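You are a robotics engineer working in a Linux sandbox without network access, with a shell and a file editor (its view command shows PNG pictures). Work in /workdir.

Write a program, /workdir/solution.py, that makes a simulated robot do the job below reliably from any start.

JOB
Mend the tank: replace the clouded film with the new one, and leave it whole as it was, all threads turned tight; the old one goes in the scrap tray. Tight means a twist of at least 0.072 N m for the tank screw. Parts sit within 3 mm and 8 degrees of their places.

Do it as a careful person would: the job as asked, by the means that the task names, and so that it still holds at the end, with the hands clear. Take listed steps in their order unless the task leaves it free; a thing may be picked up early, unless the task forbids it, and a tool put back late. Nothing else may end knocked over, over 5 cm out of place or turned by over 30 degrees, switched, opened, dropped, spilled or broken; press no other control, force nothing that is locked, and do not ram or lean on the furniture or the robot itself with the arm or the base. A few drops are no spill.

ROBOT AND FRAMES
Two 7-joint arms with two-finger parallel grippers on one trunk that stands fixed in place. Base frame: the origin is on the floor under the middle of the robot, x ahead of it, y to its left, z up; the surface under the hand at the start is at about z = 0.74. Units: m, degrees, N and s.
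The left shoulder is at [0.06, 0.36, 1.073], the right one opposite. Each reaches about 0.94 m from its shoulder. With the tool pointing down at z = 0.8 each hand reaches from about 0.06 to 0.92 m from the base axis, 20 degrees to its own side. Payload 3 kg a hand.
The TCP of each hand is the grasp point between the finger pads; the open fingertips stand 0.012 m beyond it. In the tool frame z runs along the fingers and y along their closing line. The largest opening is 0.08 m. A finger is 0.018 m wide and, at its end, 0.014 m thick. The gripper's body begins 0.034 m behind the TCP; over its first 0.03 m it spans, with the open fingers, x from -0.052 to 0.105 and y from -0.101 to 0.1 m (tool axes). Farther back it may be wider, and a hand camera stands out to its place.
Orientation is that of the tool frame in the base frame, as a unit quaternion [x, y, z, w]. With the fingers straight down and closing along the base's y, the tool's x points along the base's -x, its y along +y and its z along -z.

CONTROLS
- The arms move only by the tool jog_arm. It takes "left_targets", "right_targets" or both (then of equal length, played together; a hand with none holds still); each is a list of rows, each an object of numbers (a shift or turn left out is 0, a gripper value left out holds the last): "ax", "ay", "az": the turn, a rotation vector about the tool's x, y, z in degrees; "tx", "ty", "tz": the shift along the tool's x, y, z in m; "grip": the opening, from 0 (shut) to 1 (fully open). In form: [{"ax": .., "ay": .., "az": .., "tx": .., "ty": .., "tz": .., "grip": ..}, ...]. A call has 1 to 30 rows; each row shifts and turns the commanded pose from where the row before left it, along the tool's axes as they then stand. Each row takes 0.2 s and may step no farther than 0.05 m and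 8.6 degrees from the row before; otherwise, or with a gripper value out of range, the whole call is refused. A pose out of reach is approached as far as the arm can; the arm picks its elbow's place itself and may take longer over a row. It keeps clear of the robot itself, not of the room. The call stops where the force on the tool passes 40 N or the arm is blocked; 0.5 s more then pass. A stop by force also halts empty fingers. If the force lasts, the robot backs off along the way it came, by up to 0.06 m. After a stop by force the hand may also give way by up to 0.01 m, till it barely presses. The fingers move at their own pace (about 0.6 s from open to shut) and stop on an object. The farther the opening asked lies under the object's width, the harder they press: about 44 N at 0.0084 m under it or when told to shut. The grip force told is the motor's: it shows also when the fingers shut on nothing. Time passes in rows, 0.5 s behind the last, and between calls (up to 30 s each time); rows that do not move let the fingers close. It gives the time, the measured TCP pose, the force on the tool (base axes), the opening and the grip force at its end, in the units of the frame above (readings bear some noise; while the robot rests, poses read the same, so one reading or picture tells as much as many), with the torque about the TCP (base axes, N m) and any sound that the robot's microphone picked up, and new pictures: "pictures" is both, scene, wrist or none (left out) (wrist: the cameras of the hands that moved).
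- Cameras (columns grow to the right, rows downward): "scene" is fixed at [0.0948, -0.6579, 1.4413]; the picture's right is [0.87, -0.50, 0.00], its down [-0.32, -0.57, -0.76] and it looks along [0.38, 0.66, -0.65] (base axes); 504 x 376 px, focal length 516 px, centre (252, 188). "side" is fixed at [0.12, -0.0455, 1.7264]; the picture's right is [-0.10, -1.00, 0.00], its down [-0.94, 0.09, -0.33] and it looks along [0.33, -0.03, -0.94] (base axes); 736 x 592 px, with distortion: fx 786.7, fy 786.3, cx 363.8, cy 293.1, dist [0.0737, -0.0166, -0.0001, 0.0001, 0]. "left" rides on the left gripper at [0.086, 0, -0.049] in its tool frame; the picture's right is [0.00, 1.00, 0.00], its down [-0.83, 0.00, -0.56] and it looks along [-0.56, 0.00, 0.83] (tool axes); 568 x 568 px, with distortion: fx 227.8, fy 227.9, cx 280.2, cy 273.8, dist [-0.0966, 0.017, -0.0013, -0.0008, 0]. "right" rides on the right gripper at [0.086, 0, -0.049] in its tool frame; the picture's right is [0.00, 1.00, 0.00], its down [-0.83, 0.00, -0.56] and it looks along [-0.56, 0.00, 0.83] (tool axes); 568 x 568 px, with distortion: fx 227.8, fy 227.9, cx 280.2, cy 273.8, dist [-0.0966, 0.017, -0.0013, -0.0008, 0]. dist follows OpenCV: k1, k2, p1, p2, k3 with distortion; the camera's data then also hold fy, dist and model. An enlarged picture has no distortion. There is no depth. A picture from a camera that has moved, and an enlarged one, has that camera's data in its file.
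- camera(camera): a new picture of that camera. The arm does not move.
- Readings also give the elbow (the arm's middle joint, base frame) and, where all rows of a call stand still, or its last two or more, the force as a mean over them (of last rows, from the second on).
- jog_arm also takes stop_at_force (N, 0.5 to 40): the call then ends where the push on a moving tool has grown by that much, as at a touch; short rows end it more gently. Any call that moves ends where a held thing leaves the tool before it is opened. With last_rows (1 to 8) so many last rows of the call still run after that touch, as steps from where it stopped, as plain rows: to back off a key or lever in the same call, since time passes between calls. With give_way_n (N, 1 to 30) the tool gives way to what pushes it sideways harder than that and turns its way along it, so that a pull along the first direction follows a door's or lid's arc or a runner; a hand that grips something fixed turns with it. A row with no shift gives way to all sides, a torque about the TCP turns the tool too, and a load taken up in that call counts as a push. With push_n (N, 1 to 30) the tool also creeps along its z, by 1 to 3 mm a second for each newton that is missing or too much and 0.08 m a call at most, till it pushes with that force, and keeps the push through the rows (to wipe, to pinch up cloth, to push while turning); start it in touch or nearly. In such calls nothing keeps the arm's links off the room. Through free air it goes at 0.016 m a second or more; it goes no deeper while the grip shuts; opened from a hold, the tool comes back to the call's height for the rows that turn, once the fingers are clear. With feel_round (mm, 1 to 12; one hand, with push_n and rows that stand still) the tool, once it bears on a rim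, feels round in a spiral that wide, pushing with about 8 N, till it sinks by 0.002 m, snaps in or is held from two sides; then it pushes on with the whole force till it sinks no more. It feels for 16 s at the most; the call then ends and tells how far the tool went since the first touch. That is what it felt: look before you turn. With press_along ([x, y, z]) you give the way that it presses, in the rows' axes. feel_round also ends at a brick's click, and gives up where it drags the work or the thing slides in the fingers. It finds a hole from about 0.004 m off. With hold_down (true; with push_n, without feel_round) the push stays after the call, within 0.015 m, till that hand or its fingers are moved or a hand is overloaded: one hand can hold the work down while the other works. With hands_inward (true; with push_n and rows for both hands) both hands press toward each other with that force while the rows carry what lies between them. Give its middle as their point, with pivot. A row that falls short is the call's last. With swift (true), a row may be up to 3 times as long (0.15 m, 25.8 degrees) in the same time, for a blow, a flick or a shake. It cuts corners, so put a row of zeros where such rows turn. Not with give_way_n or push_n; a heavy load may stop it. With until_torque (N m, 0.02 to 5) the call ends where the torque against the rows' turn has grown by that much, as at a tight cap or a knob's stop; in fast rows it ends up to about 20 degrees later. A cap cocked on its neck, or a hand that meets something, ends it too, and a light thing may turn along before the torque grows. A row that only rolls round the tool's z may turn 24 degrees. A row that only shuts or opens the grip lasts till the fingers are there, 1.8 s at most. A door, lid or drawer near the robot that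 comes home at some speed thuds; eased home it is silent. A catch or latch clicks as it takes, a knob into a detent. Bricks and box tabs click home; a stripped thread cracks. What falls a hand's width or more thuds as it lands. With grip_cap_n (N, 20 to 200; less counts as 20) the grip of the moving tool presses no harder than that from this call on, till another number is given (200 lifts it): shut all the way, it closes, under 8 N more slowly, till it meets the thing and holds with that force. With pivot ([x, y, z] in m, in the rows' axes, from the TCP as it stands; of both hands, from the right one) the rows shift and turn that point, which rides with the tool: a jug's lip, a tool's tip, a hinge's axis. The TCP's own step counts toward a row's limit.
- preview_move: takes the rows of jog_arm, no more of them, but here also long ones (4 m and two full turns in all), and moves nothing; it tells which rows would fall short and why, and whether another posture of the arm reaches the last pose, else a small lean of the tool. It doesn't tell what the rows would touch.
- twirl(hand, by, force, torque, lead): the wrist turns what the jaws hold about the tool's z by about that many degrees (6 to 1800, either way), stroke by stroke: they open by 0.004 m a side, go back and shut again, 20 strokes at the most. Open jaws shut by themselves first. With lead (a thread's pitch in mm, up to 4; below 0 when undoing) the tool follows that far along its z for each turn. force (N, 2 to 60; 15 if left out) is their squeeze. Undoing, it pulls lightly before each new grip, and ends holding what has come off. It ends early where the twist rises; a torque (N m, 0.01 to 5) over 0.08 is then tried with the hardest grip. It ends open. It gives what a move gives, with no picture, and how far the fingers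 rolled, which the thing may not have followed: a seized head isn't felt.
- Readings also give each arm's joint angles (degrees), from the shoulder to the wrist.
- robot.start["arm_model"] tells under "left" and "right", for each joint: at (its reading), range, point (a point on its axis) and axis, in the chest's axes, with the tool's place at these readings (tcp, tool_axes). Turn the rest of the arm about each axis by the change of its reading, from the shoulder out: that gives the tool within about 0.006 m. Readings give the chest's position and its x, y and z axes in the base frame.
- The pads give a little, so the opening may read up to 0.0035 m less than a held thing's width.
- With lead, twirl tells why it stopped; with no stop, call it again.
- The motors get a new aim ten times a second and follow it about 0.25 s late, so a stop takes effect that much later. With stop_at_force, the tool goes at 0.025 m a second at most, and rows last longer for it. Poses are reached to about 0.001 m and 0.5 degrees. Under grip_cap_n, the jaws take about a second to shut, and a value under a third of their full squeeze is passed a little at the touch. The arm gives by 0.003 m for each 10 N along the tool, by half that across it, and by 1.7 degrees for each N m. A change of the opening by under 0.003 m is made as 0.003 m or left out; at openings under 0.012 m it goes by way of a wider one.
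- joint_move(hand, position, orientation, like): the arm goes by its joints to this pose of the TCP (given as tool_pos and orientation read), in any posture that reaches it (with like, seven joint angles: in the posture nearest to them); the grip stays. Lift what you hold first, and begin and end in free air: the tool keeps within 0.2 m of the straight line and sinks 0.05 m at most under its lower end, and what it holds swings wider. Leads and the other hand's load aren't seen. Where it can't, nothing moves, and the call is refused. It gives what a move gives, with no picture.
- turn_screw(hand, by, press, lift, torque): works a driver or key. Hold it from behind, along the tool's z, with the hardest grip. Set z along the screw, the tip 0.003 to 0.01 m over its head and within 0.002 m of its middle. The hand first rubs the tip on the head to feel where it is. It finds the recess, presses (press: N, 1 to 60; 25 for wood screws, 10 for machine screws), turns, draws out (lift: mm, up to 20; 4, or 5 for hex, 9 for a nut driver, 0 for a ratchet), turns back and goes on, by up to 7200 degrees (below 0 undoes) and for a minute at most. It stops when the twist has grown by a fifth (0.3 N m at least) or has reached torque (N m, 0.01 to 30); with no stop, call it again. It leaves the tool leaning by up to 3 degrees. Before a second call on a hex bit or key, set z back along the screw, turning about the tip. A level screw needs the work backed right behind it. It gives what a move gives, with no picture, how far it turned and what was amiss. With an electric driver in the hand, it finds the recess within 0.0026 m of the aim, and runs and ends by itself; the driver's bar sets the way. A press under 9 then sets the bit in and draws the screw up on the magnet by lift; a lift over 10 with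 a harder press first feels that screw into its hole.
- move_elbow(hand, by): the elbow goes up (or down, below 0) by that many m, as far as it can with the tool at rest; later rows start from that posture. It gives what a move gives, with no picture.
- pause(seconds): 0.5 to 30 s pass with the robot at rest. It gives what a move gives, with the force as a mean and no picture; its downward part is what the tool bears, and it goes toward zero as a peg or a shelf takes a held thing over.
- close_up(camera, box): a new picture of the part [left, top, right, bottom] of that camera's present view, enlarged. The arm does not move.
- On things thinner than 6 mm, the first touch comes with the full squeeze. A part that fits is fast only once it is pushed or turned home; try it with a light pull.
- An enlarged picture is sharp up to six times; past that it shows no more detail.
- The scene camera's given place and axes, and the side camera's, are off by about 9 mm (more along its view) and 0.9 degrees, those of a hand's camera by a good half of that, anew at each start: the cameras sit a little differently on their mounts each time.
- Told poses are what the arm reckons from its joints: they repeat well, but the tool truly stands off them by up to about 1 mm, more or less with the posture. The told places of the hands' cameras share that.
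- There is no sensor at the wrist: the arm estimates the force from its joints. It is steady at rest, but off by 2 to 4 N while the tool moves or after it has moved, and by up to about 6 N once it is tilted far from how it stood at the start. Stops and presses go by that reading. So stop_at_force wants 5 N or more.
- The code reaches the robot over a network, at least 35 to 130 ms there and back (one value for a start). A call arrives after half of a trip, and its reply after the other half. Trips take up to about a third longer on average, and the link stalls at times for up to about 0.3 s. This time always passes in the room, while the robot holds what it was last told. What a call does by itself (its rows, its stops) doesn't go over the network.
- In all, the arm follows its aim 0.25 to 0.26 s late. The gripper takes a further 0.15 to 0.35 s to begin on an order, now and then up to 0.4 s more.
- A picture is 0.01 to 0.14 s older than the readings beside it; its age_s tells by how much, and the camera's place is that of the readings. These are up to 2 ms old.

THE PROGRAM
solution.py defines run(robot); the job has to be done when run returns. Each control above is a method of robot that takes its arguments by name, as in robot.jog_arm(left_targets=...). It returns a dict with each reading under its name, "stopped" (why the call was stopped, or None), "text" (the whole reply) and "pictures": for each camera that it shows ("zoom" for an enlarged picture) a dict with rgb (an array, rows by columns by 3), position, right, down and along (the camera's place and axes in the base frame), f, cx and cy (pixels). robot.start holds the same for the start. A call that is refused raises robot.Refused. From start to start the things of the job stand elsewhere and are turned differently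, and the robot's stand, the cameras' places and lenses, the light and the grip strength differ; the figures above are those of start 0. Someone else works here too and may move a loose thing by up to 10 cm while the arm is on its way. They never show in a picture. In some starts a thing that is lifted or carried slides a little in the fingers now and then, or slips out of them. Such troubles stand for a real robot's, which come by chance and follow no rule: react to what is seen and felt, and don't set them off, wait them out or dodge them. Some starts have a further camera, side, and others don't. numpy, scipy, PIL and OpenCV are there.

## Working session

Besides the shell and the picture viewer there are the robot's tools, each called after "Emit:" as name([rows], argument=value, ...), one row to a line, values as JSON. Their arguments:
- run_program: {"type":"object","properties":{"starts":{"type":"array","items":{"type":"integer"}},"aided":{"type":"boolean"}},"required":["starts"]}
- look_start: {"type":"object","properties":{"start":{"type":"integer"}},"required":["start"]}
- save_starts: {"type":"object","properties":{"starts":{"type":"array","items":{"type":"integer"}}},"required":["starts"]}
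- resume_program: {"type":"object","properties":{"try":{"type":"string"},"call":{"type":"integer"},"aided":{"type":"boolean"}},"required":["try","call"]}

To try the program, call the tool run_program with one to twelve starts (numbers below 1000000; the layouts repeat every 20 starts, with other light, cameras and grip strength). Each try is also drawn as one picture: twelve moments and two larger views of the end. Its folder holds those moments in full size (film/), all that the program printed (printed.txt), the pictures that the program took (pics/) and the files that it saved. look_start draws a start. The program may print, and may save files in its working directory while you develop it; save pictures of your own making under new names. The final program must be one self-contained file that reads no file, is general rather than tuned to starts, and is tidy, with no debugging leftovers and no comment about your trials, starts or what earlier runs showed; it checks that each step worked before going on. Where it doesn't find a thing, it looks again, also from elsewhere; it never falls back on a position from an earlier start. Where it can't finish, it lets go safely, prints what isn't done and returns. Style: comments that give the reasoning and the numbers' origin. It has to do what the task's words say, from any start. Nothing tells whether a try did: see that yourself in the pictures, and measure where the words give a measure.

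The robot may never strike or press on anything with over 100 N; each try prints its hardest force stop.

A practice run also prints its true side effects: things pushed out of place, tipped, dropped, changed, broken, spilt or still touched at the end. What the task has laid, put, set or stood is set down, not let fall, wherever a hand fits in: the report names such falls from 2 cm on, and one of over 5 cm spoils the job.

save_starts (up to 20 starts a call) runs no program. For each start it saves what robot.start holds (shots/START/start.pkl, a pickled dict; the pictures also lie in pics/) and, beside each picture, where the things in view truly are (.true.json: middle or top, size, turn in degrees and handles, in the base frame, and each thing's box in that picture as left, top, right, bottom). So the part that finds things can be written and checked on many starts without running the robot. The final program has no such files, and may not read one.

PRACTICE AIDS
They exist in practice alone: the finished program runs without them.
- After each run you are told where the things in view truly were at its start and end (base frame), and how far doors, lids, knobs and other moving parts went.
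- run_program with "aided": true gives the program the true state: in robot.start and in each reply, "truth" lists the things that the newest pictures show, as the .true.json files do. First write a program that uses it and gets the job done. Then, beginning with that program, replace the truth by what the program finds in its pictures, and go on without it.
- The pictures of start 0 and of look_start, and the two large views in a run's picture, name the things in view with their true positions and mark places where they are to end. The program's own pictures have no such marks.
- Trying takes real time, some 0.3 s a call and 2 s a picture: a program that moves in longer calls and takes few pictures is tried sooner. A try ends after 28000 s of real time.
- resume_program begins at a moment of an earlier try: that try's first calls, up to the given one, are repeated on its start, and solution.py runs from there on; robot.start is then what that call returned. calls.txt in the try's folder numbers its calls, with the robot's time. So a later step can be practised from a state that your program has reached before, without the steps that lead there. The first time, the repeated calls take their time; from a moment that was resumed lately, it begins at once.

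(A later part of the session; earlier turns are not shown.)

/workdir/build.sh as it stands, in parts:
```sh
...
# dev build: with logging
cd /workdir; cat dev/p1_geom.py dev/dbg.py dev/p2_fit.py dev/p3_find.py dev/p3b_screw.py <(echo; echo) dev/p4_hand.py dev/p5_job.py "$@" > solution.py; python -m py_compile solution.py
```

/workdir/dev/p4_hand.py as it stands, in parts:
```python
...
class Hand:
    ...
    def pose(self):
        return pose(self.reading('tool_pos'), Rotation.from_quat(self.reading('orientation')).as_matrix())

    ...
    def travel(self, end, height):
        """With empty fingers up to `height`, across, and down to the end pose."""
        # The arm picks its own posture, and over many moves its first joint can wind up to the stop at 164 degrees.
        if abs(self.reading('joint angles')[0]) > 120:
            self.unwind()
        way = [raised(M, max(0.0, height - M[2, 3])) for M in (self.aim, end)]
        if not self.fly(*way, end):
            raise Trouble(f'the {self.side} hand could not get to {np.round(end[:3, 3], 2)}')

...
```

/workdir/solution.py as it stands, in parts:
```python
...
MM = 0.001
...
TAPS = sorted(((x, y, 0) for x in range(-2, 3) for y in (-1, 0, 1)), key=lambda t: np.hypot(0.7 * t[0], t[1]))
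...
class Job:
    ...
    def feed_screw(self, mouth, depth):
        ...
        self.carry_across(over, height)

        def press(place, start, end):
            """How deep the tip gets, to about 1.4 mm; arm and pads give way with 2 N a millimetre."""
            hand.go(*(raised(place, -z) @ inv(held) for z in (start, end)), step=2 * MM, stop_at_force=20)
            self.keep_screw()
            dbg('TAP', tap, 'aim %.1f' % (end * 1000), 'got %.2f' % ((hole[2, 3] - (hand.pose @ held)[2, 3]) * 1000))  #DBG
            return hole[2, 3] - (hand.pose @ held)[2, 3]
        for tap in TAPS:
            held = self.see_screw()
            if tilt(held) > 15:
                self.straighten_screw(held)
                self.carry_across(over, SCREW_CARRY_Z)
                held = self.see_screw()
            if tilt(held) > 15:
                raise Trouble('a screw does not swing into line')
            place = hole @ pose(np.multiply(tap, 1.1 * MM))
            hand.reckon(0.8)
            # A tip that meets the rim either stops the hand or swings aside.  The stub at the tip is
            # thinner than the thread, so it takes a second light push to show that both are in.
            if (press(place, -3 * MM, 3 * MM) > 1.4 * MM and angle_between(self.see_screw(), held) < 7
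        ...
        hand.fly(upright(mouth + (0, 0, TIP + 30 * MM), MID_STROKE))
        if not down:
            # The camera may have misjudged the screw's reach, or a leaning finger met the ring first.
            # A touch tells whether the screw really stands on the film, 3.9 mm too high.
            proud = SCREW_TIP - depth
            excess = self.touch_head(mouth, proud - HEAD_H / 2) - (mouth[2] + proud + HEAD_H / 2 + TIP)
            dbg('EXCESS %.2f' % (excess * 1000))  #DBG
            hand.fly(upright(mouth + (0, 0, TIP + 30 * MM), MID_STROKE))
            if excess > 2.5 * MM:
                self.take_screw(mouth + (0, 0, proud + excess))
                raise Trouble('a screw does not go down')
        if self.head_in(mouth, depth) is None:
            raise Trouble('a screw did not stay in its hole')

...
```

```bash
cd /workdir && grep -n "STEP\|J1 \(9[0-9]\|1[0-9][0-9]\) \|GRIPS" runs/049_start142/log.txt | sed -E 's/ +/ /g; s/ err .*J7/ J7/' | cut -c1-170; ./L 049_start142 196 226 400 | grep " l " | sed -E 's/ err .*J7/ J7/' | cut -c1-150; ./L 049_start109 200 265 400 | grep -v "fit \|truth" | sed -E 's/ err .*(open [0-9./]*).*J7/ \1 J7/' | cut -c1-190
```

```text
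1:[0 0] STEP find the tank
34:[42 68] STEP undo the screws
112:[116 367] STEP take the clamp ring off
113:[116 367] GRIPS [(-90, np.float64(0.02)), (90, np.float64(2.84))]
150:[157 410] STEP put the clouded film in the tray
152:[158 414] GRIPS [(-90, np.float64(1.0)), (90, np.float64(0.31))]
182:[190 456] STEP fit the new film
185:[195 460] GRIPS [(-94, np.float64(0.02)), (-94, np.float64(0.02)), (86, np.float64(0.95)), (86, np.float64(0.95))]
190:[201 473] l 14 at [319.3 357.2 801. ] yaw -94 J7 -148.2 J1 114 elbow 1.25 
192:[204 475] l 1 at [318.6 356. 788.5] yaw -94 J7 -150.9 J1 110 elbow 1.25 
193:[205 477] l 7 {'stop_at_force': 8} at [318.2 357. 774.8] yaw -95 J7 -153.4 J1 107 elbow 1.24 
194:[206 478] l 1 at [318.1 357.1 774.9] yaw -95 J7 -153.3 J1 107 elbow 1.24 
195:[207 481] l 11 {'stop_at_force': 15} at [318.4 357.2 814.4] yaw -94 J7 -147.7 J1 117 elbow 1.26 
213:[220 502] STEP take the screws out of the ring
215:[222 510] l 28 at [380.6 321.7 970. ] yaw 0 J7 -41.2 J1 120 elbow 1.18 
217:[227 515] l 13 at [345.5 387.6 801.3] yaw -80 J7 -141.5 J1 103 elbow 1.22 
220:[232 520] l 8 at [340.1 151.1 799.2] yaw -80 J7 -98.5 J1 132 elbow 1.23 
223:[237 524] l 1 at [340.2 151.6 799.3] yaw -80 J7 -98.7 J1 132 elbow 1.23 
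224:[238 525] l 1 at [339.9 152.3 786.5] yaw -80 J7 -99.9 J1 130 elbow 1.23 
225:[239 526] l 6 {'stop_at_force': 8} at [339.7 152.6 775.2] yaw -80 J7 -100.9 J1 128 elbow 1.22 
226:[240 528] l 1 at [339.6 152.7 775.4] yaw -80 J7 -100.9 J1 129 elbow 1.22 
227:[241 529] l 4 at [339.9 152.2 790. ] yaw -80 J7 -99.6 J1 131 elbow 1.23 
228:[242 532] l 12 at [346.1 388.2 790.3] yaw -80 J7 -142.9 J1 100 elbow 1.22 
231:[245 535] l 4 {'stop_at_force': 20} at [345.6 387.6 783.6] yaw -80 J7 -144.5 J1 100 elbow 1.22 
235:[248 537] l 3 {'stop_at_force': 20} at [345.6 387.5 780.4] yaw -80 J7 -144.8 J1 99 elbow 1.22 
237:[249 539] l 4 {'stop_at_force': 20} at [345.5 387.8 775.1] yaw -80 J7 -145.3 J1 98 elbow 1.21 
239:[250 540] l 1 at [345.5 387.8 775.1] yaw -80 J7 -145.3 J1 98 elbow 1.21 
240:[251 541] l 1 at [346.1 387.5 801.3] yaw -80 J7 -141.3 J1 102 elbow 1.22 
243:[254 544] l 3 at [344.8 355.1 802.1] yaw -80 J7 -134.7 J1 109 elbow 1.23 
246:[259 548] l 10 at [433. 51.8 798.8] yaw -80 J7 -89.4 J1 116 elbow 1.20 
249:[264 552] l 1 at [433.1 51.8 798.7] yaw -80 J7 -89.5 J1 116 elbow 1.20 
250:[265 553] l 1 at [434.7 52.3 786.2] yaw -80 J7 -90.2 J1 114 elbow 1.19 
251:[266 554] l 6 {'stop_at_force': 8} at [434.5 52.8 773.8] yaw -80 J7 -90.7 J1 113 elbow 1.19 
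252:[267 556] l 1 at [434.5 52.8 773.8] yaw -80 J7 -90.7 J1 113 elbow 1.19 
253:[268 557] l 4 at [434.6 52.7 789.4] yaw -80 J7 -90.1 J1 115 elbow 1.19 
254:[269 560] l 15 at [345.3 354. 790.5] yaw -80 J7 -135.8 J1 107 elbow 1.23 
257:[272 563] l 5 {'stop_at_force': 20} at [345.7 353.7 782.2] yaw -80 J7 -138.1 J1 107 elbow 1.22 
261:[275 566] l 3 {'stop_at_force': 20} at [345.7 353.7 779.5] yaw -80 J7 -138.4 J1 106 elbow 1.22 
263:[276 567] l 4 {'stop_at_force': 20} at [345.3 353.8 773.8] yaw -80 J7 -139.1 J1 105 elbow 1.22 
265:[277 569] l 1 at [345.3 353.7 773.8] yaw -80 J7 -139.1 J1 105 elbow 1.22 
266:[278 570] l 1 at [345.8 354.6 802.1] yaw -80 J7 -134.7 J1 109 elbow 1.23 
269:[281 572] l 3 at [345. 320.4 801.8] yaw -80 J7 -127.9 J1 115 elbow 1.24 
272:[286 576] l 7 at [435.5 151.9 799.6] yaw -80 J7 -102.8 J1 113 elbow 1.21 
275:[291 580] l 1 at [435.3 152.2 799.6] yaw -80 J7 -102.9 J1 113 elbow 1.21 
276:[292 581] l 1 at [434.4 153.1 786.5] yaw -80 J7 -103.7 J1 111 elbow 1.21 
277:[293 582] l 6 {'stop_at_force': 8} at [434. 152.6 774.8] yaw -80 J7 -104.3 J1 110 elbow 1.20 
278:[294 584] l 1 at [433.9 152.5 774.8] yaw -80 J7 -104.4 J1 110 elbow 1.20 
279:[295 585] l 4 at [434.1 153.1 789.8] yaw -80 J7 -103.5 J1 112 elbow 1.21 
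280:[296 587] l 10 at [346. 319.9 790.1] yaw -80 J7 -129.2 J1 112 elbow 1.23 
283:[299 590] l 4 {'stop_at_force': 20} at [345.8 320.1 782.9] yaw -80 J7 -130.1 J1 111 elbow 1.23 
287:[302 593] l 3 {'stop_at_force': 20} at [345.6 319.5 780. ] yaw -80 J7 -130.3 J1 110 elbow 1.23 
289:[303 594] l 4 {'stop_at_force': 20} at [345.8 319.8 774.8] yaw -80 J7 -130.9 J1 110 elbow 1.23 
291:[304 595] l 1 at [345.6 319.7 774.7] yaw -80 J7 -131.1 J1 110 elbow 1.23 
292:[305 596] l 1 at [345.7 320.8 801.8] yaw -80 J7 -128.0 J1 115 elbow 1.24 
295:[308 598] l 3 at [345.6 286.3 801.5] yaw -80 J7 -121.3 J1 120 elbow 1.24 
298:[313 603] l 8 at [338.7 52.6 799.9] yaw -80 J7 -84.5 J1 132 elbow 1.23 
301:[318 606] l 1 at [338.7 52.6 799.9] yaw -80 J7 -84.6 J1 132 elbow 1.23 
302:[319 607] l 1 at [340.2 52.5 786.2] yaw -80 J7 -85.5 J1 130 elbow 1.22 
303:[320 609] l 7 {'stop_at_force': 8} at [340.1 52.5 774. ] yaw -80 J7 -86.4 J1 129 elbow 1.22 
304:[321 610] l 1 at [340. 52.5 774.1] yaw -80 J7 -86.4 J1 129 elbow 1.22 
305:[322 612] l 4 at [339.6 52.3 789.9] yaw -80 J7 -85.3 J1 131 elbow 1.22 
306:[323 615] l 12 at [345.5 285.2 789.1] yaw -80 J7 -122.9 J1 117 elbow 1.24 
309:[326 617] l 4 {'stop_at_force': 20} at [346. 286. 782.4] yaw -80 J7 -124.4 J1 116 elbow 1.23 
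313:[329 620] l 3 {'stop_at_force': 20} at [345.9 285.7 779.9] yaw -80 J7 -124.7 J1 116 elbow 1.23 
315:[330 621] l 4 {'stop_at_force': 20} at [345.6 285.7 774.4] yaw -80 J7 -125.3 J1 115 elbow 1.23 
317:[331 623] l 1 at [345.5 285.8 774.5] yaw -80 J7 -125.3 J1 115 elbow 1.23 
318:[332 624] l 1 at [345.6 286.4 801.2] yaw -80 J7 -122.1 J1 119 elbow 1.25 
321:[334 625] STEP put the clamp ring back
322:[334 625] GRIPS [(-90, np.float64(0.02)), (90, np.float64(1.0))]
323:[335 627] l 9 at [484.6 122.7 819. ] yaw -90 J7 -108.3 J1 106 elbow 1.21 
324:[336 628] l 1 at [483.3 122. 818. ] yaw -90 J7 -108.4 J1 106 elbow 1.21 
326:[339 630] l 1 at [483.2 122.2 818.1] yaw -90 J7 -108.4 J1 106 elbow 1.21 
327:[340 632] l 7 at [339.4 102.5 787.4] yaw -90 J7 -102.6 J1 131 elbow 1.23 
329:[343 634] l 1 at [339.5 102. 777. ] yaw -90 J7 -103.4 J1 130 elbow 1.22 
330:[344 636] l 7 {'stop_at_force': 8} at [339.8 102.4 762.9] yaw -90 J7 -104.6 J1 128 elbow 1.21 
331:[345 637] l 1 at [339.8 102.4 762.8] yaw -90 J7 -104.6 J1 128 elbow 1.21 
332:[346 640] l 13 {'stop_at_force': 15} at [339.4 101.9 812.6] yaw -90 J7 -100.5 J1 135 elbow 1.24 
336:[349 648] l 6 {'stop_at_force': 9} at [483.2 122.2 809.7] yaw -90 J7 -109.3 J1 106 elbow 1.21 
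340:[352 650] l 1 at [482.9 121.1 811.4] yaw -90 J7 -109.1 J1 106 elbow 1.21 
342:[353 653] l 11 {'stop_at_force': 8} at [483. 121.3 791.9] yaw -90 J7 -109.5 J1 104 elbow 1.20 
346:[356 655] l 1 at [482.9 121.3 791.9] yaw -90 J7 -109.5 J1 104 elbow 1.20 
347:[357 656] l 1 at [482.9 121.6 816.8] yaw -90 J7 -108.5 J1 107 elbow 1.21 
350:[359 657] STEP put the screws back
351:[360 658] l 4 at [483.5 171.7 828. ] yaw -80 J7 -104.6 J1 106 elbow 1.21 
354:[365 663] l 9 at [346.3 387.6 801.5] yaw -80 J7 -141.4 J1 102 elbow 1.24 
357:[370 667] l 1 at [346.3 387.6 801.5] yaw -80 J7 -141.3 J1 102 elbow 1.24 
358:[371 668] l 1 at [345.9 388. 787.1] yaw -80 J7 -143.1 J1 99 elbow 1.23 
359:[372 670] l 7 {'stop_at_force': 8} at [345.8 387.8 775.5] yaw -80 J7 -144.4 J1 97 elbow 1.22 
360:[373 670] l 1 at [345.9 387.8 775.5] yaw -80 J7 -144.0 J1 96 elbow 1.22 
361:[374 672] l 4 at [346. 388. 790.2] yaw -80 J7 -142.5 J1 99 elbow 1.23 
362:[375 675] l 14 at [482.6 171. 816.3] yaw -80 J7 -105.0 J1 105 elbow 1.21 
365:[378 678] l 4 {'stop_at_force': 20} at [482.2 170.1 810.5] yaw -80 J7 -105.2 J1 104 elbow 1.21 
369:[381 680] l 3 {'stop_at_force': 20} at [482.2 170.1 807.2] yaw -80 J7 -105.3 J1 104 elbow 1.20 
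371:[382 682] l 5 {'stop_at_force': 20} at [483.1 170.1 804. ] yaw -80 J7 -105.5 J1 104 elbow 1.20 
373:[383 684] l 8 {'stop_at_force': 20} at [483.6 169.7 803.6] yaw -80 J7 -105.5 J1 104 elbow 1.20 
375:[384 687] l 9 {'stop_at_force': 20} at [483. 170.8 803.8] yaw -80 J7 -105.7 J1 104 elbow 1.20 
377:[385 689] l 8 {'stop_at_force': 20} at [482.6 170.5 803.9] yaw -80 J7 -105.6 J1 104 elbow 1.20 
379:[386 691] l 9 {'stop_at_force': 20} at [483.3 170.8 800. ] yaw -80 J7 -105.8 J1 103 elbow 1.20 
381:[387 692] l 1 at [483.3 170.8 800. ] yaw -80 J7 -105.8 J1 103 elbow 1.20 
382:[388 693] l 1 at [481.6 171.7 828.8] yaw -80 J7 -105.3 J1 106 elbow 1.21 
385:[391 696] l 6 at [576.1 71.9 829.5] yaw -80 J7 -92.4 J1 93 elbow 1.18 
388:[396 701] l 12 at [344.5 354.2 802.2] yaw -80 J7 -135.0 J1 109 elbow 1.24 
391:[401 705] l 1 at [344.8 354. 802.2] yaw -80 J7 -134.9 J1 109 elbow 1.24 
392:[402 705] l 1 at [344.6 354.4 786.6] yaw -80 J7 -136.8 J1 106 elbow 1.23 
393:[403 707] l 6 {'stop_at_force': 8} at [345.9 354.6 774.9] yaw -80 J7 -137.9 J1 103 elbow 1.23 
394:[404 708] l 1 at [346. 354.6 775. ] yaw -80 J7 -137.9 J1 103 elbow 1.23 
395:[405 710] l 4 at [345.8 354.9 789.8] yaw -80 J7 -136.3 J1 106 elbow 1.24 
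396:[406 714] l 18 at [577.3 71. 816.4] yaw -80 J7 -92.1 J1 92 elbow 1.17 
399:[409 716] l 4 {'stop_at_force': 20} at [577.1 70.7 809.6] yaw -80 J7 -92.1 J1 93 elbow 1.17 
403:[412 719] l 3 {'stop_at_force': 20} at [577.3 70.7 805.7] yaw -80 J7 -92.2 J1 92 elbow 1.17 
405:[413 721] l 5 {'stop_at_force': 20} at [577.4 71.6 799.8] yaw -80 J7 -92.4 J1 92 elbow 1.16 
407:[414 722] l 1 at [577.4 71.5 799.8] yaw -80 J7 -92.5 J1 92 elbow 1.16 
408:[415 723] l 1 at [577. 71.9 828. ] yaw -80 J7 -91.5 J1 93 elbow 1.18 
411:[418 726] l 5 at [577.5 171.4 827.9] yaw -80 J7 -104.1 J1 90 elbow 1.19 
414:[423 731] l 9 at [345.9 321.9 802.2] yaw -80 J7 -128.4 J1 114 elbow 1.24 
417:[428 734] l 1 at [346.1 321.8 802.2] yaw -80 J7 -128.2 J1 114 elbow 1.24 
418:[429 735] l 1 at [345.9 321.1 786.7] yaw -80 J7 -129.9 J1 111 elbow 1.24 
419:[430 736] l 6 {'stop_at_force': 8} at [345.4 320.7 774.8] yaw -80 J7 -131.2 J1 109 elbow 1.23 
420:[431 738] l 1 at [345.4 320.7 774.9] yaw -80 J7 -131.2 J1 109 elbow 1.23 
421:[432 739] l 4 at [345.7 320.7 789.8] yaw -80 J7 -129.5 J1 112 elbow 1.24 
437:[445 755] l 6 at [483.1 71.7 829.1] yaw -80 J7 -91.7 J1 109 elbow 1.21 
440:[450 760] l 9 at [345.3 286.1 801.5] yaw -80 J7 -121.6 J1 120 elbow 1.25 
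443:[455 763] l 1 at [345.5 285.9 801.5] yaw -80 J7 -121.5 J1 120 elbow 1.25 
444:[456 764] l 1 at [345.6 286. 785.9] yaw -80 J7 -123.3 J1 116 elbow 1.24 
445:[457 765] l 6 {'stop_at_force': 8} at [346. 285.5 774.4] yaw -80 J7 -124.7 J1 114 elbow 1.23 
446:[458 767] l 1 at [346. 285.4 774.3] yaw -80 J7 -124.7 J1 114 elbow 1.23 
447:[459 768] l 4 at [345.8 286. 789.2] yaw -80 J7 -123.1 J1 117 elbow 1.24 
448:[460 771] l 14 at [484.4 71.1 816.4] yaw -80 J7 -92.1 J1 107 elbow 1.20 
451:[463 774] l 4 {'stop_at_force': 20} at [483.9 70.6 809.4] yaw -80 J7 -92.4 J1 108 elbow 1.20 
455:[466 777] l 3 {'stop_at_force': 20} at [483.9 70.2 806.7] yaw -80 J7 -92.5 J1 107 elbow 1.20 
457:[467 778] l 5 {'stop_at_force': 20} at [483.6 70.3 799.2] yaw -80 J7 -92.7 J1 107 elbow 1.19 
459:[468 780] l 1 at [483.6 70.3 798.3] yaw -80 J7 -92.8 J1 106 elbow 1.19 
460:[469 780] l 1 at [484. 70.3 828.4] yaw -80 J7 -91.6 J1 108 elbow 1.21 
463:[471 781] STEP drive the screws in
464:[472 783] l 5 at [484.6 171.1 827.6] yaw -80 J7 -104.7 J1 105 elbow 1.22 
467:[477 788] l 7 at [483.6 170.4 805.4] yaw -80 J7 -105.0 J1 103 elbow 1.21 
468:[478 790] l 2 at [483.7 170.6 812. ] yaw -80 J7 -105.0 J1 104 elbow 1.21 
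469:[479 795] l 20 at [483.8 171.7 799.4] yaw -179 J7 -203.7 J1 100 elbow 1.23 
470:[480 801] l 24 at [484. 171.4 798.7] yaw -179 J7 -203.9 J1 101 elbow 1.23 
471:[481 808] l 24 at [484.2 171.2 799. ] yaw -179 J7 -204.1 J1 101 elbow 1.22 
472:[482 814] l 24 at [484.2 171.2 798.7] yaw -179 J7 -205.0 J1 102 elbow 1.21 
473:[483 820] l 24 at [483.7 171.2 799.5] yaw -179 J7 -204.9 J1 103 elbow 1.21 
474:[484 827] l 24 at [483.9 170.9 798.9] yaw -179 J7 -205.3 J1 103 elbow 1.20 
475:[485 829] l 7 at [483.7 170.7 813.5] yaw -80 J7 -105.9 J1 106 elbow 1.18 
476:[486 832] l 7 at [483.8 170.5 802.6] yaw -80 J7 -106.7 J1 105 elbow 1.18 
477:[487 833] l 2 at [483.9 170.7 808.7] yaw -80 J7 -106.5 J1 105 elbow 1.18 
478:[488 835] l 6 at [576. 69.1 828.7] yaw -80 J7 -92.7 J1 94 elbow 1.16 
479:[489 836] l 1 at [578.4 70.7 829.5] yaw -80 J7 -92.4 J1 94 elbow 1.16 
483:[494 841] l 7 at [578.8 69.5 805.4] yaw -80 J7 -92.6 J1 92 elbow 1.15 
484:[495 842] l 2 at [578.7 70. 812.1] yaw -80 J7 -92.6 J1 93 elbow 1.15 
485:[496 847] l 19 at [578.3 70.5 799.5] yaw -153 J7 -165.1 J1 91 elbow 1.16 
486:[497 854] l 22 at [578.2 70.2 799.4] yaw -153 J7 -165.3 J1 91 elbow 1.16 
487:[498 860] l 22 at [578.8 70.5 799.5] yaw -153 J7 -165.4 J1 92 elbow 1.15 
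488:[499 866] l 22 at [578.4 70.2 799.4] yaw -153 J7 -165.5 J1 92 elbow 1.15 
489:[500 872] l 22 at [578.3 69.9 800.3] yaw -153 J7 -166.1 J1 92 elbow 1.15 
490:[501 878] l 22 at [578.3 69.9 800.6] yaw -153 J7 -166.3 J1 92 elbow 1.15 
491:[502 881] l 6 at [579.2 69.6 814.2] yaw -80 J7 -93.8 J1 94 elbow 1.14 
492:[503 884] l 7 at [579. 69.6 803. ] yaw -80 J7 -93.9 J1 94 elbow 1.13 
493:[504 885] l 2 at [578.9 70.4 809.4] yaw -80 J7 -93.9 J1 94 elbow 1.14 
494:[505 886] l 5 at [579.8 170.4 828.2] yaw -80 J7 -105.6 J1 91 elbow 1.15 
498:[510 891] l 7 at [580.8 168.9 805.3] yaw -80 J7 -105.8 J1 90 elbow 1.14 
499:[511 893] l 2 at [580.8 168.9 811.3] yaw -80 J7 -105.8 J1 90 elbow 1.14 
502:[514 912] l 24 at [578.8 169.5 798.3] yaw -175 J7 -200.6 J1 90 elbow 1.14 
503:[515 919] l 24 at [578.9 169.2 798.6] yaw -176 J7 -201.1 J1 90 elbow 1.14 
504:[516 926] l 24 at [579.2 169.1 798.6] yaw -175 J7 -200.7 J1 90 elbow 1.13 
505:[517 932] l 24 at [579. 168.9 799. ] yaw -175 J7 -200.8 J1 90 elbow 1.13 
506:[518 934] l 6 at [580.2 168.7 813.1] yaw -80 J7 -105.3 J1 92 elbow 1.12 
507:[519 936] l 7 at [580.5 168.9 802.7] yaw -80 J7 -105.7 J1 91 elbow 1.12 
508:[520 938] l 2 at [580.4 168.8 809.3] yaw -80 J7 -105.6 J1 91 elbow 1.12 
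509:[521 939] l 6 at [485.6 69.7 829. ] yaw -80 J7 -93.4 J1 112 elbow 1.14 
513:[526 945] l 7 at [486.4 67.5 805.4] yaw -80 J7 -93.6 J1 110 elbow 1.13 
514:[527 946] l 2 at [486.4 67.6 811.3] yaw -80 J7 -93.6 J1 111 elbow 1.13 
515:[528 951] l 19 at [484.9 68.6 799.5] yaw -160 J7 -174.0 J1 110 elbow 1.13 
516:[529 957] l 22 at [485.8 68.4 798.6] yaw -160 J7 -173.7 J1 110 elbow 1.13 
517:[530 963] l 22 at [485.4 68.2 799. ] yaw -161 J7 -174.6 J1 110 elbow 1.12 
518:[531 969] l 22 at [485.4 68.1 798.7] yaw -160 J7 -174.2 J1 111 elbow 1.12 
519:[532 976] l 22 at [485.6 68. 798.8] yaw -160 J7 -174.2 J1 111 elbow 1.12 
520:[533 982] l 22 at [485.7 68. 799. ] yaw -160 J7 -174.0 J1 111 elbow 1.11 
521:[534 984] l 6 at [485.9 67.9 813. ] yaw -80 J7 -93.6 J1 112 elbow 1.11 
522:[535 987] l 7 at [485.9 67.7 802.9] yaw -80 J7 -94.1 J1 111 elbow 1.11 
523:[536 988] l 2 at [486. 67.5 809. ] yaw -80 J7 -94.0 J1 112 elbow 1.11 
524:[536 988] STEP tighten the screws
525:[537 990] l 5 at [487.4 167.2 828.5] yaw -80 J7 -106.3 J1 109 elbow 1.12 
528:[540 993] l 7 at [487.3 167.4 802.3] yaw -80 J7 -106.8 J1 108 elbow 1.12 
529:[541 994] l 2 at [487.4 167.3 807.9] yaw -80 J7 -106.7 J1 108 elbow 1.12 
530:[542 1000] l 20 at [486.1 167.7 798.5] yaw -169 J7 -195.6 J1 108 elbow 1.11 
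531:[543 1002] l 6 at [487.2 167. 813.2] yaw -79 J7 -105.7 J1 108 elbow 1.11 
532:[544 1004] l 7 at [487.3 166.7 802.1] yaw -80 J7 -106.4 J1 108 elbow 1.11 
533:[545 1006] l 2 at [487.6 166.8 808. ] yaw -80 J7 -106.3 J1 108 elbow 1.11 
534:[546 1008] l 6 at [486.8 166.6 799.1] yaw -80 J7 -106.4 J1 108 elbow 1.11 
[196 462] l 1 at [481.8 341.7 970.3] yaw -0 J7 12.4 J1 38 elbow 1.40 
[197 467] l 25 at [531.8 225.9 817.8] yaw -180 J7 -179.5 J1 44 elbow 1.34 
[200 469] l 1 at [531.9 226.2 817.6] yaw -180 J7 -179.4 J1 44 elbow 1.34 
[201 473] l 14 at [319.3 357.2 801.] yaw -94 J7 -148.2 J1 114 elbow 1.25 
[204 475] l 1 at [318.6 356. 788.5] yaw -94 J7 -150.9 J1 110 elbow 1.25 
[205 477] l 7 {stop_at_force: 8} at [318.2 357. 774.8] yaw -95 J7 -153.4 J1 107 elbow 1.24 
[206 478] l 1 at [318.1 357.1 774.9] yaw -95 J7 -153.3 J1 107 elbow 1.24 
[207 481] l 11 {stop_at_force: 15} at [318.4 357.2 814.4] yaw -94 J7 -147.7 J1 117 elbow 1.26 
[210 493] l 17 {stop_at_force: 9} at [530.3 226.3 812.7] yaw -180 J7 -208.8 J1 86 elbow 1.26 
[213 495] l 1 at [530.2 226.9 813.7] yaw -180 J7 -208.9 J1 86 elbow 1.27 
[214 498] l 11 {stop_at_force: 8} at [529.9 226.9 793.6] yaw -180 J7 -209.1 J1 81 elbow 1.27 
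[217 500] l 1 at [529.6 226.5 792.4] yaw -180 J7 -209.2 J1 80 elbow 1.27 
[218 501] l 1 at [529.4 225.9 817.6] yaw -180 J7 -206.6 J1 84 elbow 1.28 
[221 504] l 1 at [529.6 226.1 817.4] yaw -180 J7 -206.6 J1 83 elbow 1.28 
[222 510] l 28 at [380.6 321.7 970.] yaw 0 J7 -41.2 J1 120 elbow 1.18 
[200 465] GRIPS [(-14, np.float64(0.12)), (-14, np.float64(0.12)), (-194, np.float64(0.6)), (-194, np.float64(0.6))]
[201 467] l 1 at [578.9 347.4 969.9] yaw -0 open 11.7/0 J7 1.0 J1 3 elbow 1.38 
[202 472] l 25 at [629. 230.7 816.4] yaw -180 open 11.7/0 J7 -154.2 J1 -7 elbow 1.30 
[205 474] l 1 at [628.8 231.1 816.4] yaw -180 open 11.7/0 J7 -154.2 J1 -7 elbow 1.30 
[206 480] l 24 at [480.1 220.7 799.3] yaw -14 open 11.7/0 J7 2.6 J1 22 elbow 1.35 
[209 482] l 1 at [480.7 220.4 788.1] yaw -14 open 11.7/0 J7 2.3 J1 21 elbow 1.35 
[210 484] l 7 {stop_at_force: 8} at [480.7 219.9 774.5] yaw -14 open 11.7/0 J7 2.1 J1 21 elbow 1.34 
[211 485] l 1 at [480.8 219.9 774.4] yaw -14 open 3.5/37 J7 2.0 J1 21 elbow 1.34 
[212 487] l 11 {stop_at_force: 15} at [480.7 219.8 813.8] yaw -14 open 3.5/37 J7 2.6 J1 21 elbow 1.36 
[214 488] HELD new film [-0.05 -0.68 -0.04 -0.54 -0.19 -0.09]
[215 498] l 22 {stop_at_force: 9} at [617.7 241.8 814.4] yaw -173 open 3.2/37 J7 -146.5 J1 -12 elbow 1.31 {stopped: "stopped in row 22 (left hand): the force on the tool changed by as much a
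[216 500] l 3 {stop_at_force: 15} at [617.7 242.5 823.5] yaw -173 open 3.5/36 J7 -146.5 J1 -12 elbow 1.31 
[218 501] HELD new film [1.51 -0.24 -12.67 0.04 -3.47 0.71]
[218 501] PRINT the new film does not go down; putting it back
[219 510] l 21 {stop_at_force: 9} at [479.8 221.6 820.2] yaw -16 open 3.2/37 J7 11.8 J1 21 elbow 1.36 
[221 512] HELD new film [-1.24 0.29 1.11 0.02 0.62 -0.69]
[222 513] l 2 at [479.6 219.3 799.9] yaw -15 open 3.2/37 J7 11.8 J1 20 elbow 1.35 
[222 513] AIM new film [0. -0.49 19.58 -0.15 -0.12 -0.4]
[223 515] l 11 {stop_at_force: 8} at [480. 219. 780.] yaw -14 open 3.2/37 J7 13.0 J1 21 elbow 1.34 
[225 516] LANDED new film True [-0.1 -0.04 2.24 0.1 1.48 -0.22]
[226 520] l 11 at [479.3 219.9 819.8] yaw -14 open 3.2/37 J7 11.5 J1 20 elbow 1.36 
[228 521] HELD new film [0.06 0.51 1.95 0.03 1.09 -0.13]
[229 522] l 2 at [479.8 220.6 799.3] yaw -14 open 3.2/37 J7 10.3 J1 19 elbow 1.35 
[230 523] l 1 at [480.4 219. 799.7] yaw -14 open 3.2/37 J7 10.4 J1 19 elbow 1.35 
[230 523] AIM new film [0.46 0.09 19.67 0.01 0.06 -0.08]
[231 526] l 11 {stop_at_force: 8} at [480.4 218.6 780.1] yaw -14 open 3.2/36 J7 11.4 J1 20 elbow 1.34 
[233 526] LANDED new film True [0.24 -0.13 1.85 -0.02 1.5 0.07]
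[234 530] l 11 at [480.2 218.5 819.8] yaw -14 open 3.0/37 J7 10.0 J1 19 elbow 1.36 
[236 531] HELD new film [-0.22 -0.32 2.25 -0.18 1.28 0.08]
[237 532] l 2 at [480.8 218.5 799.3] yaw -14 open 3.0/37 J7 7.6 J1 17 elbow 1.35 
[237 532] AIM new film [1.06 0.4 19.05 0.12 -0.01 -0.01]
[238 534] l 11 {stop_at_force: 8} at [481.3 218. 780.4] yaw -14 open 3.0/37 J7 8.5 J1 18 elbow 1.34 
[240 536] LANDED new film True [0.82 1.08 1.48 0.2 0.91 0.04]
[241 538] l 1 at [481.3 218.3 779.5] yaw -14 open 12.0/0 J7 8.4 J1 18 elbow 1.34 
[242 538] l 1 at [481.1 218.4 804.9] yaw -14 open 12.0/0 J7 8.0 J1 17 elbow 1.35 
[244 539] SITS [190.61 123.33 -17.49 0.61 0.01 -13.94]
[244 539] GRIPS [(-14, np.float64(0.12)), (-14, np.float64(0.12)), (-194, np.float64(0.6)), (-194, np.float64(0.6))]
[245 540] l 1 at [481. 218.3 804.6] yaw -14 open 12.0/0 J7 7.9 J1 17 elbow 1.35 
[246 546] l 24 at [629.3 231.9 817.9] yaw -180 open 12.0/0 J7 -153.6 J1 -10 elbow 1.30 
[249 548] l 1 at [629.3 231.8 817.] yaw -180 open 12.0/0 J7 -153.4 J1 -10 elbow 1.30 
[250 553] l 24 at [481.1 217.7 798.3] yaw -14 open 12.0/0 J7 5.8 J1 16 elbow 1.35 
[251 554] l 1 at [481.6 219. 800.4] yaw -14 open 12.0/0 J7 5.6 J1 16 elbow 1.35 
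[254 556] l 1 at [481.1 219.1 789.3] yaw -14 open 12.0/0 J7 5.8 J1 16 elbow 1.35 
[255 558] l 8 {stop_at_force: 8} at [481.1 218.7 774.7] yaw -14 open 12.0/0 J7 6.0 J1 16 elbow 1.34 
[256 560] l 1 at [481.1 218.7 774.8] yaw -14 open 3.5/36 J7 6.0 J1 16 elbow 1.34 
[257 562] l 11 {stop_at_force: 15} at [480.9 218.9 814.6] yaw -14 open 3.5/37 J7 5.2 J1 16 elbow 1.36 
[259 563] HELD new film [-0.17 -0.4 -0.17 -0.64 -0.16 -0.05]
[260 566] l 22 {stop_at_force: 9} at [450.6 220.5 815.1] yaw -72 open 0.0/29 J7 -46.9 J1 4 elbow 1.37 {stopped: stopped in row 8 (left hand): the held thing left the tool; the commanded pose
[261 567] l 3 {stop_at_force: 15} at [450.4 220.2 824.9] yaw -72 open 0.0/29 J7 -48.0 J1 4 elbow 1.37 
[261 567] PRINT the new film slipped or was held back; looking again
[262 568] l 1 at [450.3 220.2 824.7] yaw -72 open 12.0/0 J7 -47.9 J1 4 elbow 1.37 
[263 569] l 1 at [450.3 221.1 864.8] yaw -72 open 12.0/0 J7 -52.4 J1 3 elbow 1.39 
```

```bash
cd /workdir && sed -i 's/\[0\]) > 120:/[0]) > 90:/' dev/p4_hand.py && ./build.sh && python - <<'EOF'
s=open('solution.py').read()
a="""        for tap in TAPS:
            down = press(place @ pose(np.multiply(tap, 0.7 * MM)), 5.5 * MM, depth + 1.5 * MM) > depth - 1.8 * MM
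            if down:
                break
"""
assert a in s
s=s.replace(a,a+"        down = False; _N['feeds'] = _N.get('feeds', 0) + 1\n")
a="if excess > 2.5 * MM:"; assert a in s
s=s.replace(a,"if excess > 2.5 * MM or _N['feeds'] in (2, 7):")
open('solution.py','w').write(s)
EOF
python -m py_compile solution.py
```

```text
(no output)
```

Emit:
run_program(starts=[115,142], aided=true)

```text
start 115: the program ran to its end; ended at 1536 s after 798 calls; force stops 0; side effects: none; picture: runs/050_start115/film.png
truly, at the start (base frame, m): film middle [0.52, 0.17, 0.761], turned -92.0 degrees; blue clamp ring middle [0.53, -0.025, 0.782], turned -90.0 degrees; tank screw middle [0.483, 0.025, 0.78], turned -90.0 degrees; tank screw middle [0.483, -0.075, 0.78], turned -90.0 degrees; tank screw middle [0.577, 0.025, 0.78], turned -90.0 degrees; tank screw middle [0.577, -0.075, 0.78], turned -90.0 degrees; clouded film middle [0.53, -0.025, 0.783], turned -90.0 degrees; scrap tray top [0.5, -0.255, 0.753], turned 90.0 degrees; teal work t-shirt middle [0.799, 0.365, 0.781], its own corners (two of the hem, then the upper outer ends) [[0.843, 0.501, 0.742], [0.817, 0.365, 0.741], [0.722, 0.451, 0.743], [0.878, 0.435, 0.741]], the middle of its top edge [0.79, 0.226, 0.749], 13% lying open; scrap tray middle [0.5, -0.255, 0.76], turned -90.0 degrees; resin tank leaflet middle [0.748, -0.001, 0.873], turned -88.0 degrees; folded teal t-shirt middle [0.477, 0.491, 0.769], turned -89.0 degrees; resin tank body middle [0.53, -0.025, 0.769], turned -90.0 degrees; folded teal t-shirt middle [0.494, 0.496, 0.749], turned -91.0 degrees; stubby screwdriver middle [0.335, -0.192, 0.797], turned 95.0 degrees; resin tank parts board middle [0.46, -0.025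, 0.759], turned -90.0 degrees
truly, at the end (base frame, m): film middle [0.53, -0.026, 0.783], turned -90.0 degrees; blue clamp ring middle [0.53, -0.026, 0.782], turned -91.0 degrees; tank screw middle [0.483, 0.024, 0.78], turned -112.0 degrees; tank screw middle [0.483, -0.076, 0.78], turned -41.0 degrees; tank screw middle [0.577, 0.023, 0.78], turned -56.0 degrees; tank screw middle [0.577, -0.077, 0.78], turned 80.0 degrees; clouded film middle [0.497, -0.257, 0.761], turned 0.0 degrees; scrap tray top [0.5, -0.256, 0.753], turned 90.0 degrees; folded teal t-shirt middle [0.477, 0.491, 0.769], turned -89.0 degrees; stubby screwdriver middle [0.335, -0.193, 0.797], turned 95.0 degrees; folded teal t-shirt middle [0.494, 0.496, 0.749], turned -91.0 degrees; scrap tray middle [0.5, -0.256, 0.76], turned -90.0 degrees
a screw does not go down; trying again
a screw is not seen in the fingers; trying again
a screw does not go down; trying again
The tank is mended.

start 142: the program ran to its end; ended at 757 s after 442 calls; force stops 0; side effects: none; picture: runs/050_start142/film.png
truly, at the start (base frame, m): film middle [0.421, 0.352, 0.766], turned 176.0 degrees; blue clamp ring middle [0.53, 0.125, 0.782], turned -90.0 degrees; tank screw middle [0.483, 0.175, 0.78], turned -90.0 degrees; tank screw middle [0.483, 0.075, 0.78], turned -90.0 degrees; tank screw middle [0.577, 0.175, 0.78], turned -90.0 degrees; tank screw middle [0.577, 0.075, 0.78], turned -90.0 degrees; clouded film middle [0.53, 0.125, 0.783], turned -90.0 degrees; scrap tray top [0.5, -0.105, 0.753], turned 90.0 degrees; stubby screwdriver middle [0.335, -0.042, 0.797], turned 95.0 degrees; scrap tray middle [0.5, -0.105, 0.76], turned -90.0 degrees; resin tank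 parts board middle [0.46, 0.125, 0.759], turned -90.0 degrees; resin tank body middle [0.53, 0.125, 0.769], turned -90.0 degrees; folded teal t-shirt middle [0.477, 0.641, 0.769], turned -89.0 degrees; folded teal t-shirt middle [0.494, 0.646, 0.749], turned -91.0 degrees; resin tank leaflet middle [0.747, 0.05, 0.873], turned -91.0 degrees; teal work t-shirt middle [0.799, 0.515, 0.781], its own corners (two of the hem, then the upper outer ends) [[0.843, 0.651, 0.742], [0.817, 0.515, 0.741], [0.722, 0.601, 0.743], [0.878, 0.585, 0.741]], the middle of its top edge [0.79, 0.376, 0.749], 13% lying open
truly, at the end (base frame, m): film middle [0.532, 0.123, 0.783], turned -90.0 degrees; blue clamp ring middle [0.386, 0.104, 0.753], turned -90.0 degrees; tank screw middle [0.338, 0.154, 0.758], turned -92.0 degrees; tank screw middle [0.346, 0.287, 0.758], turned -52.0 degrees; tank screw middle [0.346, 0.321, 0.758], turned -5.0 degrees; tank screw middle [0.345, 0.355, 0.758], turned -96.0 degrees; clouded film middle [0.499, -0.106, 0.761], turned 0.0 degrees; scrap tray top [0.501, -0.105, 0.753], turned 91.0 degrees; folded teal t-shirt middle [0.477, 0.641, 0.769], turned -89.0 degrees; stubby screwdriver middle [0.335, -0.043, 0.797], turned 95.0 degrees; folded teal t-shirt middle [0.494, 0.646, 0.749], turned -91.0 degrees; scrap tray middle [0.501, -0.105, 0.76], turned -89.0 degrees
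the left hand could not get to [0.34 0.15 0.8 ]; trying again
the left hand could not get to [0.34 0.15 0.8 ]; trying again
the left hand could not get to [0.34 0.15 0.8 ]; trying again
the left hand could not get to [0.34 0.15 0.8 ]; trying again
the left hand could not get to [0.34 0.15 0.8 ]; trying again
the left hand could not get to [0.34 0.15 0.8 ]; trying again
the left hand could not get to [0.35 0.35 0.8 ]; trying again
a screw does not go down; trying again
Stopped: the left hand could not get to [0.34 0.15 0.8 ]. Not done: take the screws out of the ring, put the clamp ring back, put the screws back, drive the screws in, tighten the screws.
```

```bash
cd /workdir && grep -h "EXCESS\|UNWOUND\|PRINT" runs/050_*/log.txt | cut -c1-130; n=$(grep -m1 UNWOUND runs/050_start142/log.txt | sed -E 's/\[([0-9]+).*/\1/'); ./L 050_start142 $((n-6)) $((n+32)) 500 | grep -v "fit \|truth" | sed -E 's/ F \[.*J7/ J7/' | cut -c1-260
```

```text
[255 544] EXCESS -0.09
[289 584] EXCESS 0.48
[300 604] PRINT a screw does not go down; trying again
[335 665] PRINT a screw is not seen in the fingers; trying again
[379 740] EXCESS -0.14
[409 774] EXCESS 0.13
[439 809] EXCESS -0.16
[493 878] EXCESS -0.26
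[531 924] EXCESS 0.30
[542 943] PRINT a screw does not go down; trying again
[547 955] UNWOUND [  1.5 -35.   -1.4 147.7  -0.9  67.4   0.8] None
[593 1019] EXCESS 0.37
[631 1063] EXCESS -0.04
[661 1099] EXCESS 0.70
[796 1531] PRINT The tank is mended.
[241 510] PRINT the left hand could not get to [0.34 0.15 0.8 ]; trying again
[250 519] PRINT the left hand could not get to [0.34 0.15 0.8 ]; trying again
[259 526] PRINT the left hand could not get to [0.34 0.15 0.8 ]; trying again
[268 534] PRINT the left hand could not get to [0.34 0.15 0.8 ]; trying again
[277 541] PRINT the left hand could not get to [0.34 0.15 0.8 ]; trying again
[286 548] PRINT the left hand could not get to [0.34 0.15 0.8 ]; trying again
[289 551] PRINT the left hand could not get to [0.35 0.35 0.8 ]; trying again
[320 587] EXCESS -0.68
[350 619] EXCESS -0.80
[361 639] PRINT a screw does not go down; trying again
[365 650] UNWOUND [ -2.5 -35.2   2.3 147.8   1.4  67.3  -1.2] None
[407 718] EXCESS -0.50
[437 750] EXCESS -0.61
[440 752] PRINT Stopped: the left hand could not get to [0.34 0.15 0.8 ]. Not done: take the screws out of the ring, put the clamp
[359 637] l 23 {stop_at_force: 7} at [385.9 137. 774.] yaw 30 err [0.79 0.03 13. -0.3 -0.2 -0.09] J7 10.7 J1 110 elbow 1.28 {stopped: "stopped in row 22 (left hand): the force on the tool changed by as much as was asked; the commanded pose now lies on the rows
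[360 638] l 1 at [385.4 137. 774.] yaw 30 err [-0.5 0. 0. 0. 0. 0.] J7 10.9 J1 109 elbow 1.28 
[361 639] l 1 at [384.9 136.5 813.6] yaw 30 err [-1. -0.5 -0.4 -0.03 0.11 -0.] J7 16.8 J1 117 elbow 1.31 
[361 639] PRINT a screw does not go down; trying again
[362 640] l 1 at [385.2 136.7 813.5] yaw 30 err [-0.4 -0.15 -0.38 0.01 -0.03 0.] J7 16.8 J1 117 elbow 1.31 
[363 640] l 1 at [385.5 136.7 854.5] yaw 30 err [-0.1 -0.15 0.62 0.01 -0.03 0.] J7 21.7 J1 128 elbow 1.32 
[364 644] l 13 at [420.1 359.6 1100.5] yaw 0 err [0.1 -0.4 0.5 -0.23 -0. 0.] J7 -24.7 J1 134 elbow 1.34 
[365 650] UNWOUND [-2.5 -35.2 2.3 147.8 1.4 67.3 -1.2] None
[366 654] l 12 at [346.2 320.7 801.7] yaw -80 err [0.27 -0.05 0. 0.16 0.01 -0.18] J7 -128.0 J1 -69 elbow 1.29 
[370 657] HOLE score -0.04 off [0.52 1.94 5.78] axis [0.1 0.02 -0.99]
[371 659] l 7 at [432.9 153.4 799.6] yaw -80 err [-0.16 0.11 0.39 0.07 0.09 -0.1] J7 -101.2 J1 -72 elbow 1.26 
[375 661] HOLE score -0.04 off [3.49 1.45 8.73] axis [-0.39 -0.02 -0.92]
[376 663] l 1 at [432.9 153.6 799.7] yaw -80 err [-0.11 0.28 0.37 -0.02 -0.03 -0.07] J7 -101.3 J1 -72 elbow 1.26 
[377 666] l 14 at [385.5 137.4 870.5] yaw 0 err [0.4 0.1 0.5 0. 0. 0.11] J7 -14.2 J1 -48 elbow 1.24 
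[379 667] FREE score 0.28 shine 0.98 head [380.19 153.04 753.29] axis [0.34 -0.92 -0.21]
[379 667] FREE score 0.14 shine 0.88 head [366.59 154.14 778.04] axis [0.26 -0.96 -0.09]
[380 670] l 5 at [370.2 151.3 870.] yaw -19 err [0.24 -0.46 0. -0.13 -0.09 0.14] J7 -33.9 J1 -45 elbow 1.26 
[382 671] FREE score 0.38 shine 0.94 head [378.73 152.95 754.57] axis [0.36 -0.91 -0.19]
[383 674] l 15 at [370.3 151.9 869.6] yaw -120 err [0.34 0.14 -0.4 -0.06 0.1 -0.22] J7 -128.9 J1 -44 elbow 1.32 
[385 676] FREE score 0.49 shine 0.92 head [378.85 152.45 754.14] axis [0.35 -0.92 -0.17]
[385 676] MEASURED 2 [378.89 152.76 754.44] [0.35 -0.92 -0.17] miss 0.17 length 17.2
[386 678] l 1 at [370.4 151.9 869.7] yaw -119 err [0.34 0.1 -0.18 -0.04 0.07 -0.05] J7 -128.8 J1 -44 elbow 1.32 
[387 680] l 10 at [378.9 153.4 792.4] yaw -69 err [0.01 0.64 -0.54 0.13 0.19 0.02] J7 -89.4 J1 -61 elbow 1.26 
[388 684] l 15 {stop_at_force: 8} at [379.3 152.5 763.4] yaw -69 err [0.41 -0.26 0.46 0.06 0.09 -0.05] J7 -92.5 J1 -66 elbow 1.24 
[389 685] l 1 at [379.3 152.5 763.4] yaw -69 err [0.41 -0.26 0.46 0.06 0.09 -0.05] J7 -92.5 J1 -66 elbow 1.24 
[390 688] l 11 {stop_at_force: 15} at [378.8 153.1 827.7] yaw -69 err [-0.09 0.34 -0.3 0.06 0.09 0.02] J7 -85.7 J1 -55 elbow 1.28 
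[391 690] l 10 at [345.8 321. 789.5] yaw -80 err [-0.08 0.29 -0.4 -0.22 -0.26 0.3] J7 -130.2 J1 -74 elbow 1.30 
[393 692] SCREW score 0.43 head [346. 321.08 781.02] axis [0.16 -0.98 -0.15] held [1.32 0.23 9.31 0.87 -80.78 0.74]
[394 696] l 19 at [461.1 122.4 794.3] yaw 1 err [0.76 0.4 0.65 0.16 -0.01 0.35] J7 -14.4 J1 -94 elbow 1.19 
[395 702] l 24 {stop_at_force: 12} at [464.2 121.6 798.7] yaw 0 err [0.72 -0.41 -0.17 0.11 0.23 0.14] J7 -19.0 J1 -71 elbow 1.20 
[396 705] l 15 at [345.9 320.7 788.9] yaw -80 err [0.02 -0.01 -1. 0.18 -0.15 -0.02] J7 -130.0 J1 -70 elbow 1.26 
```

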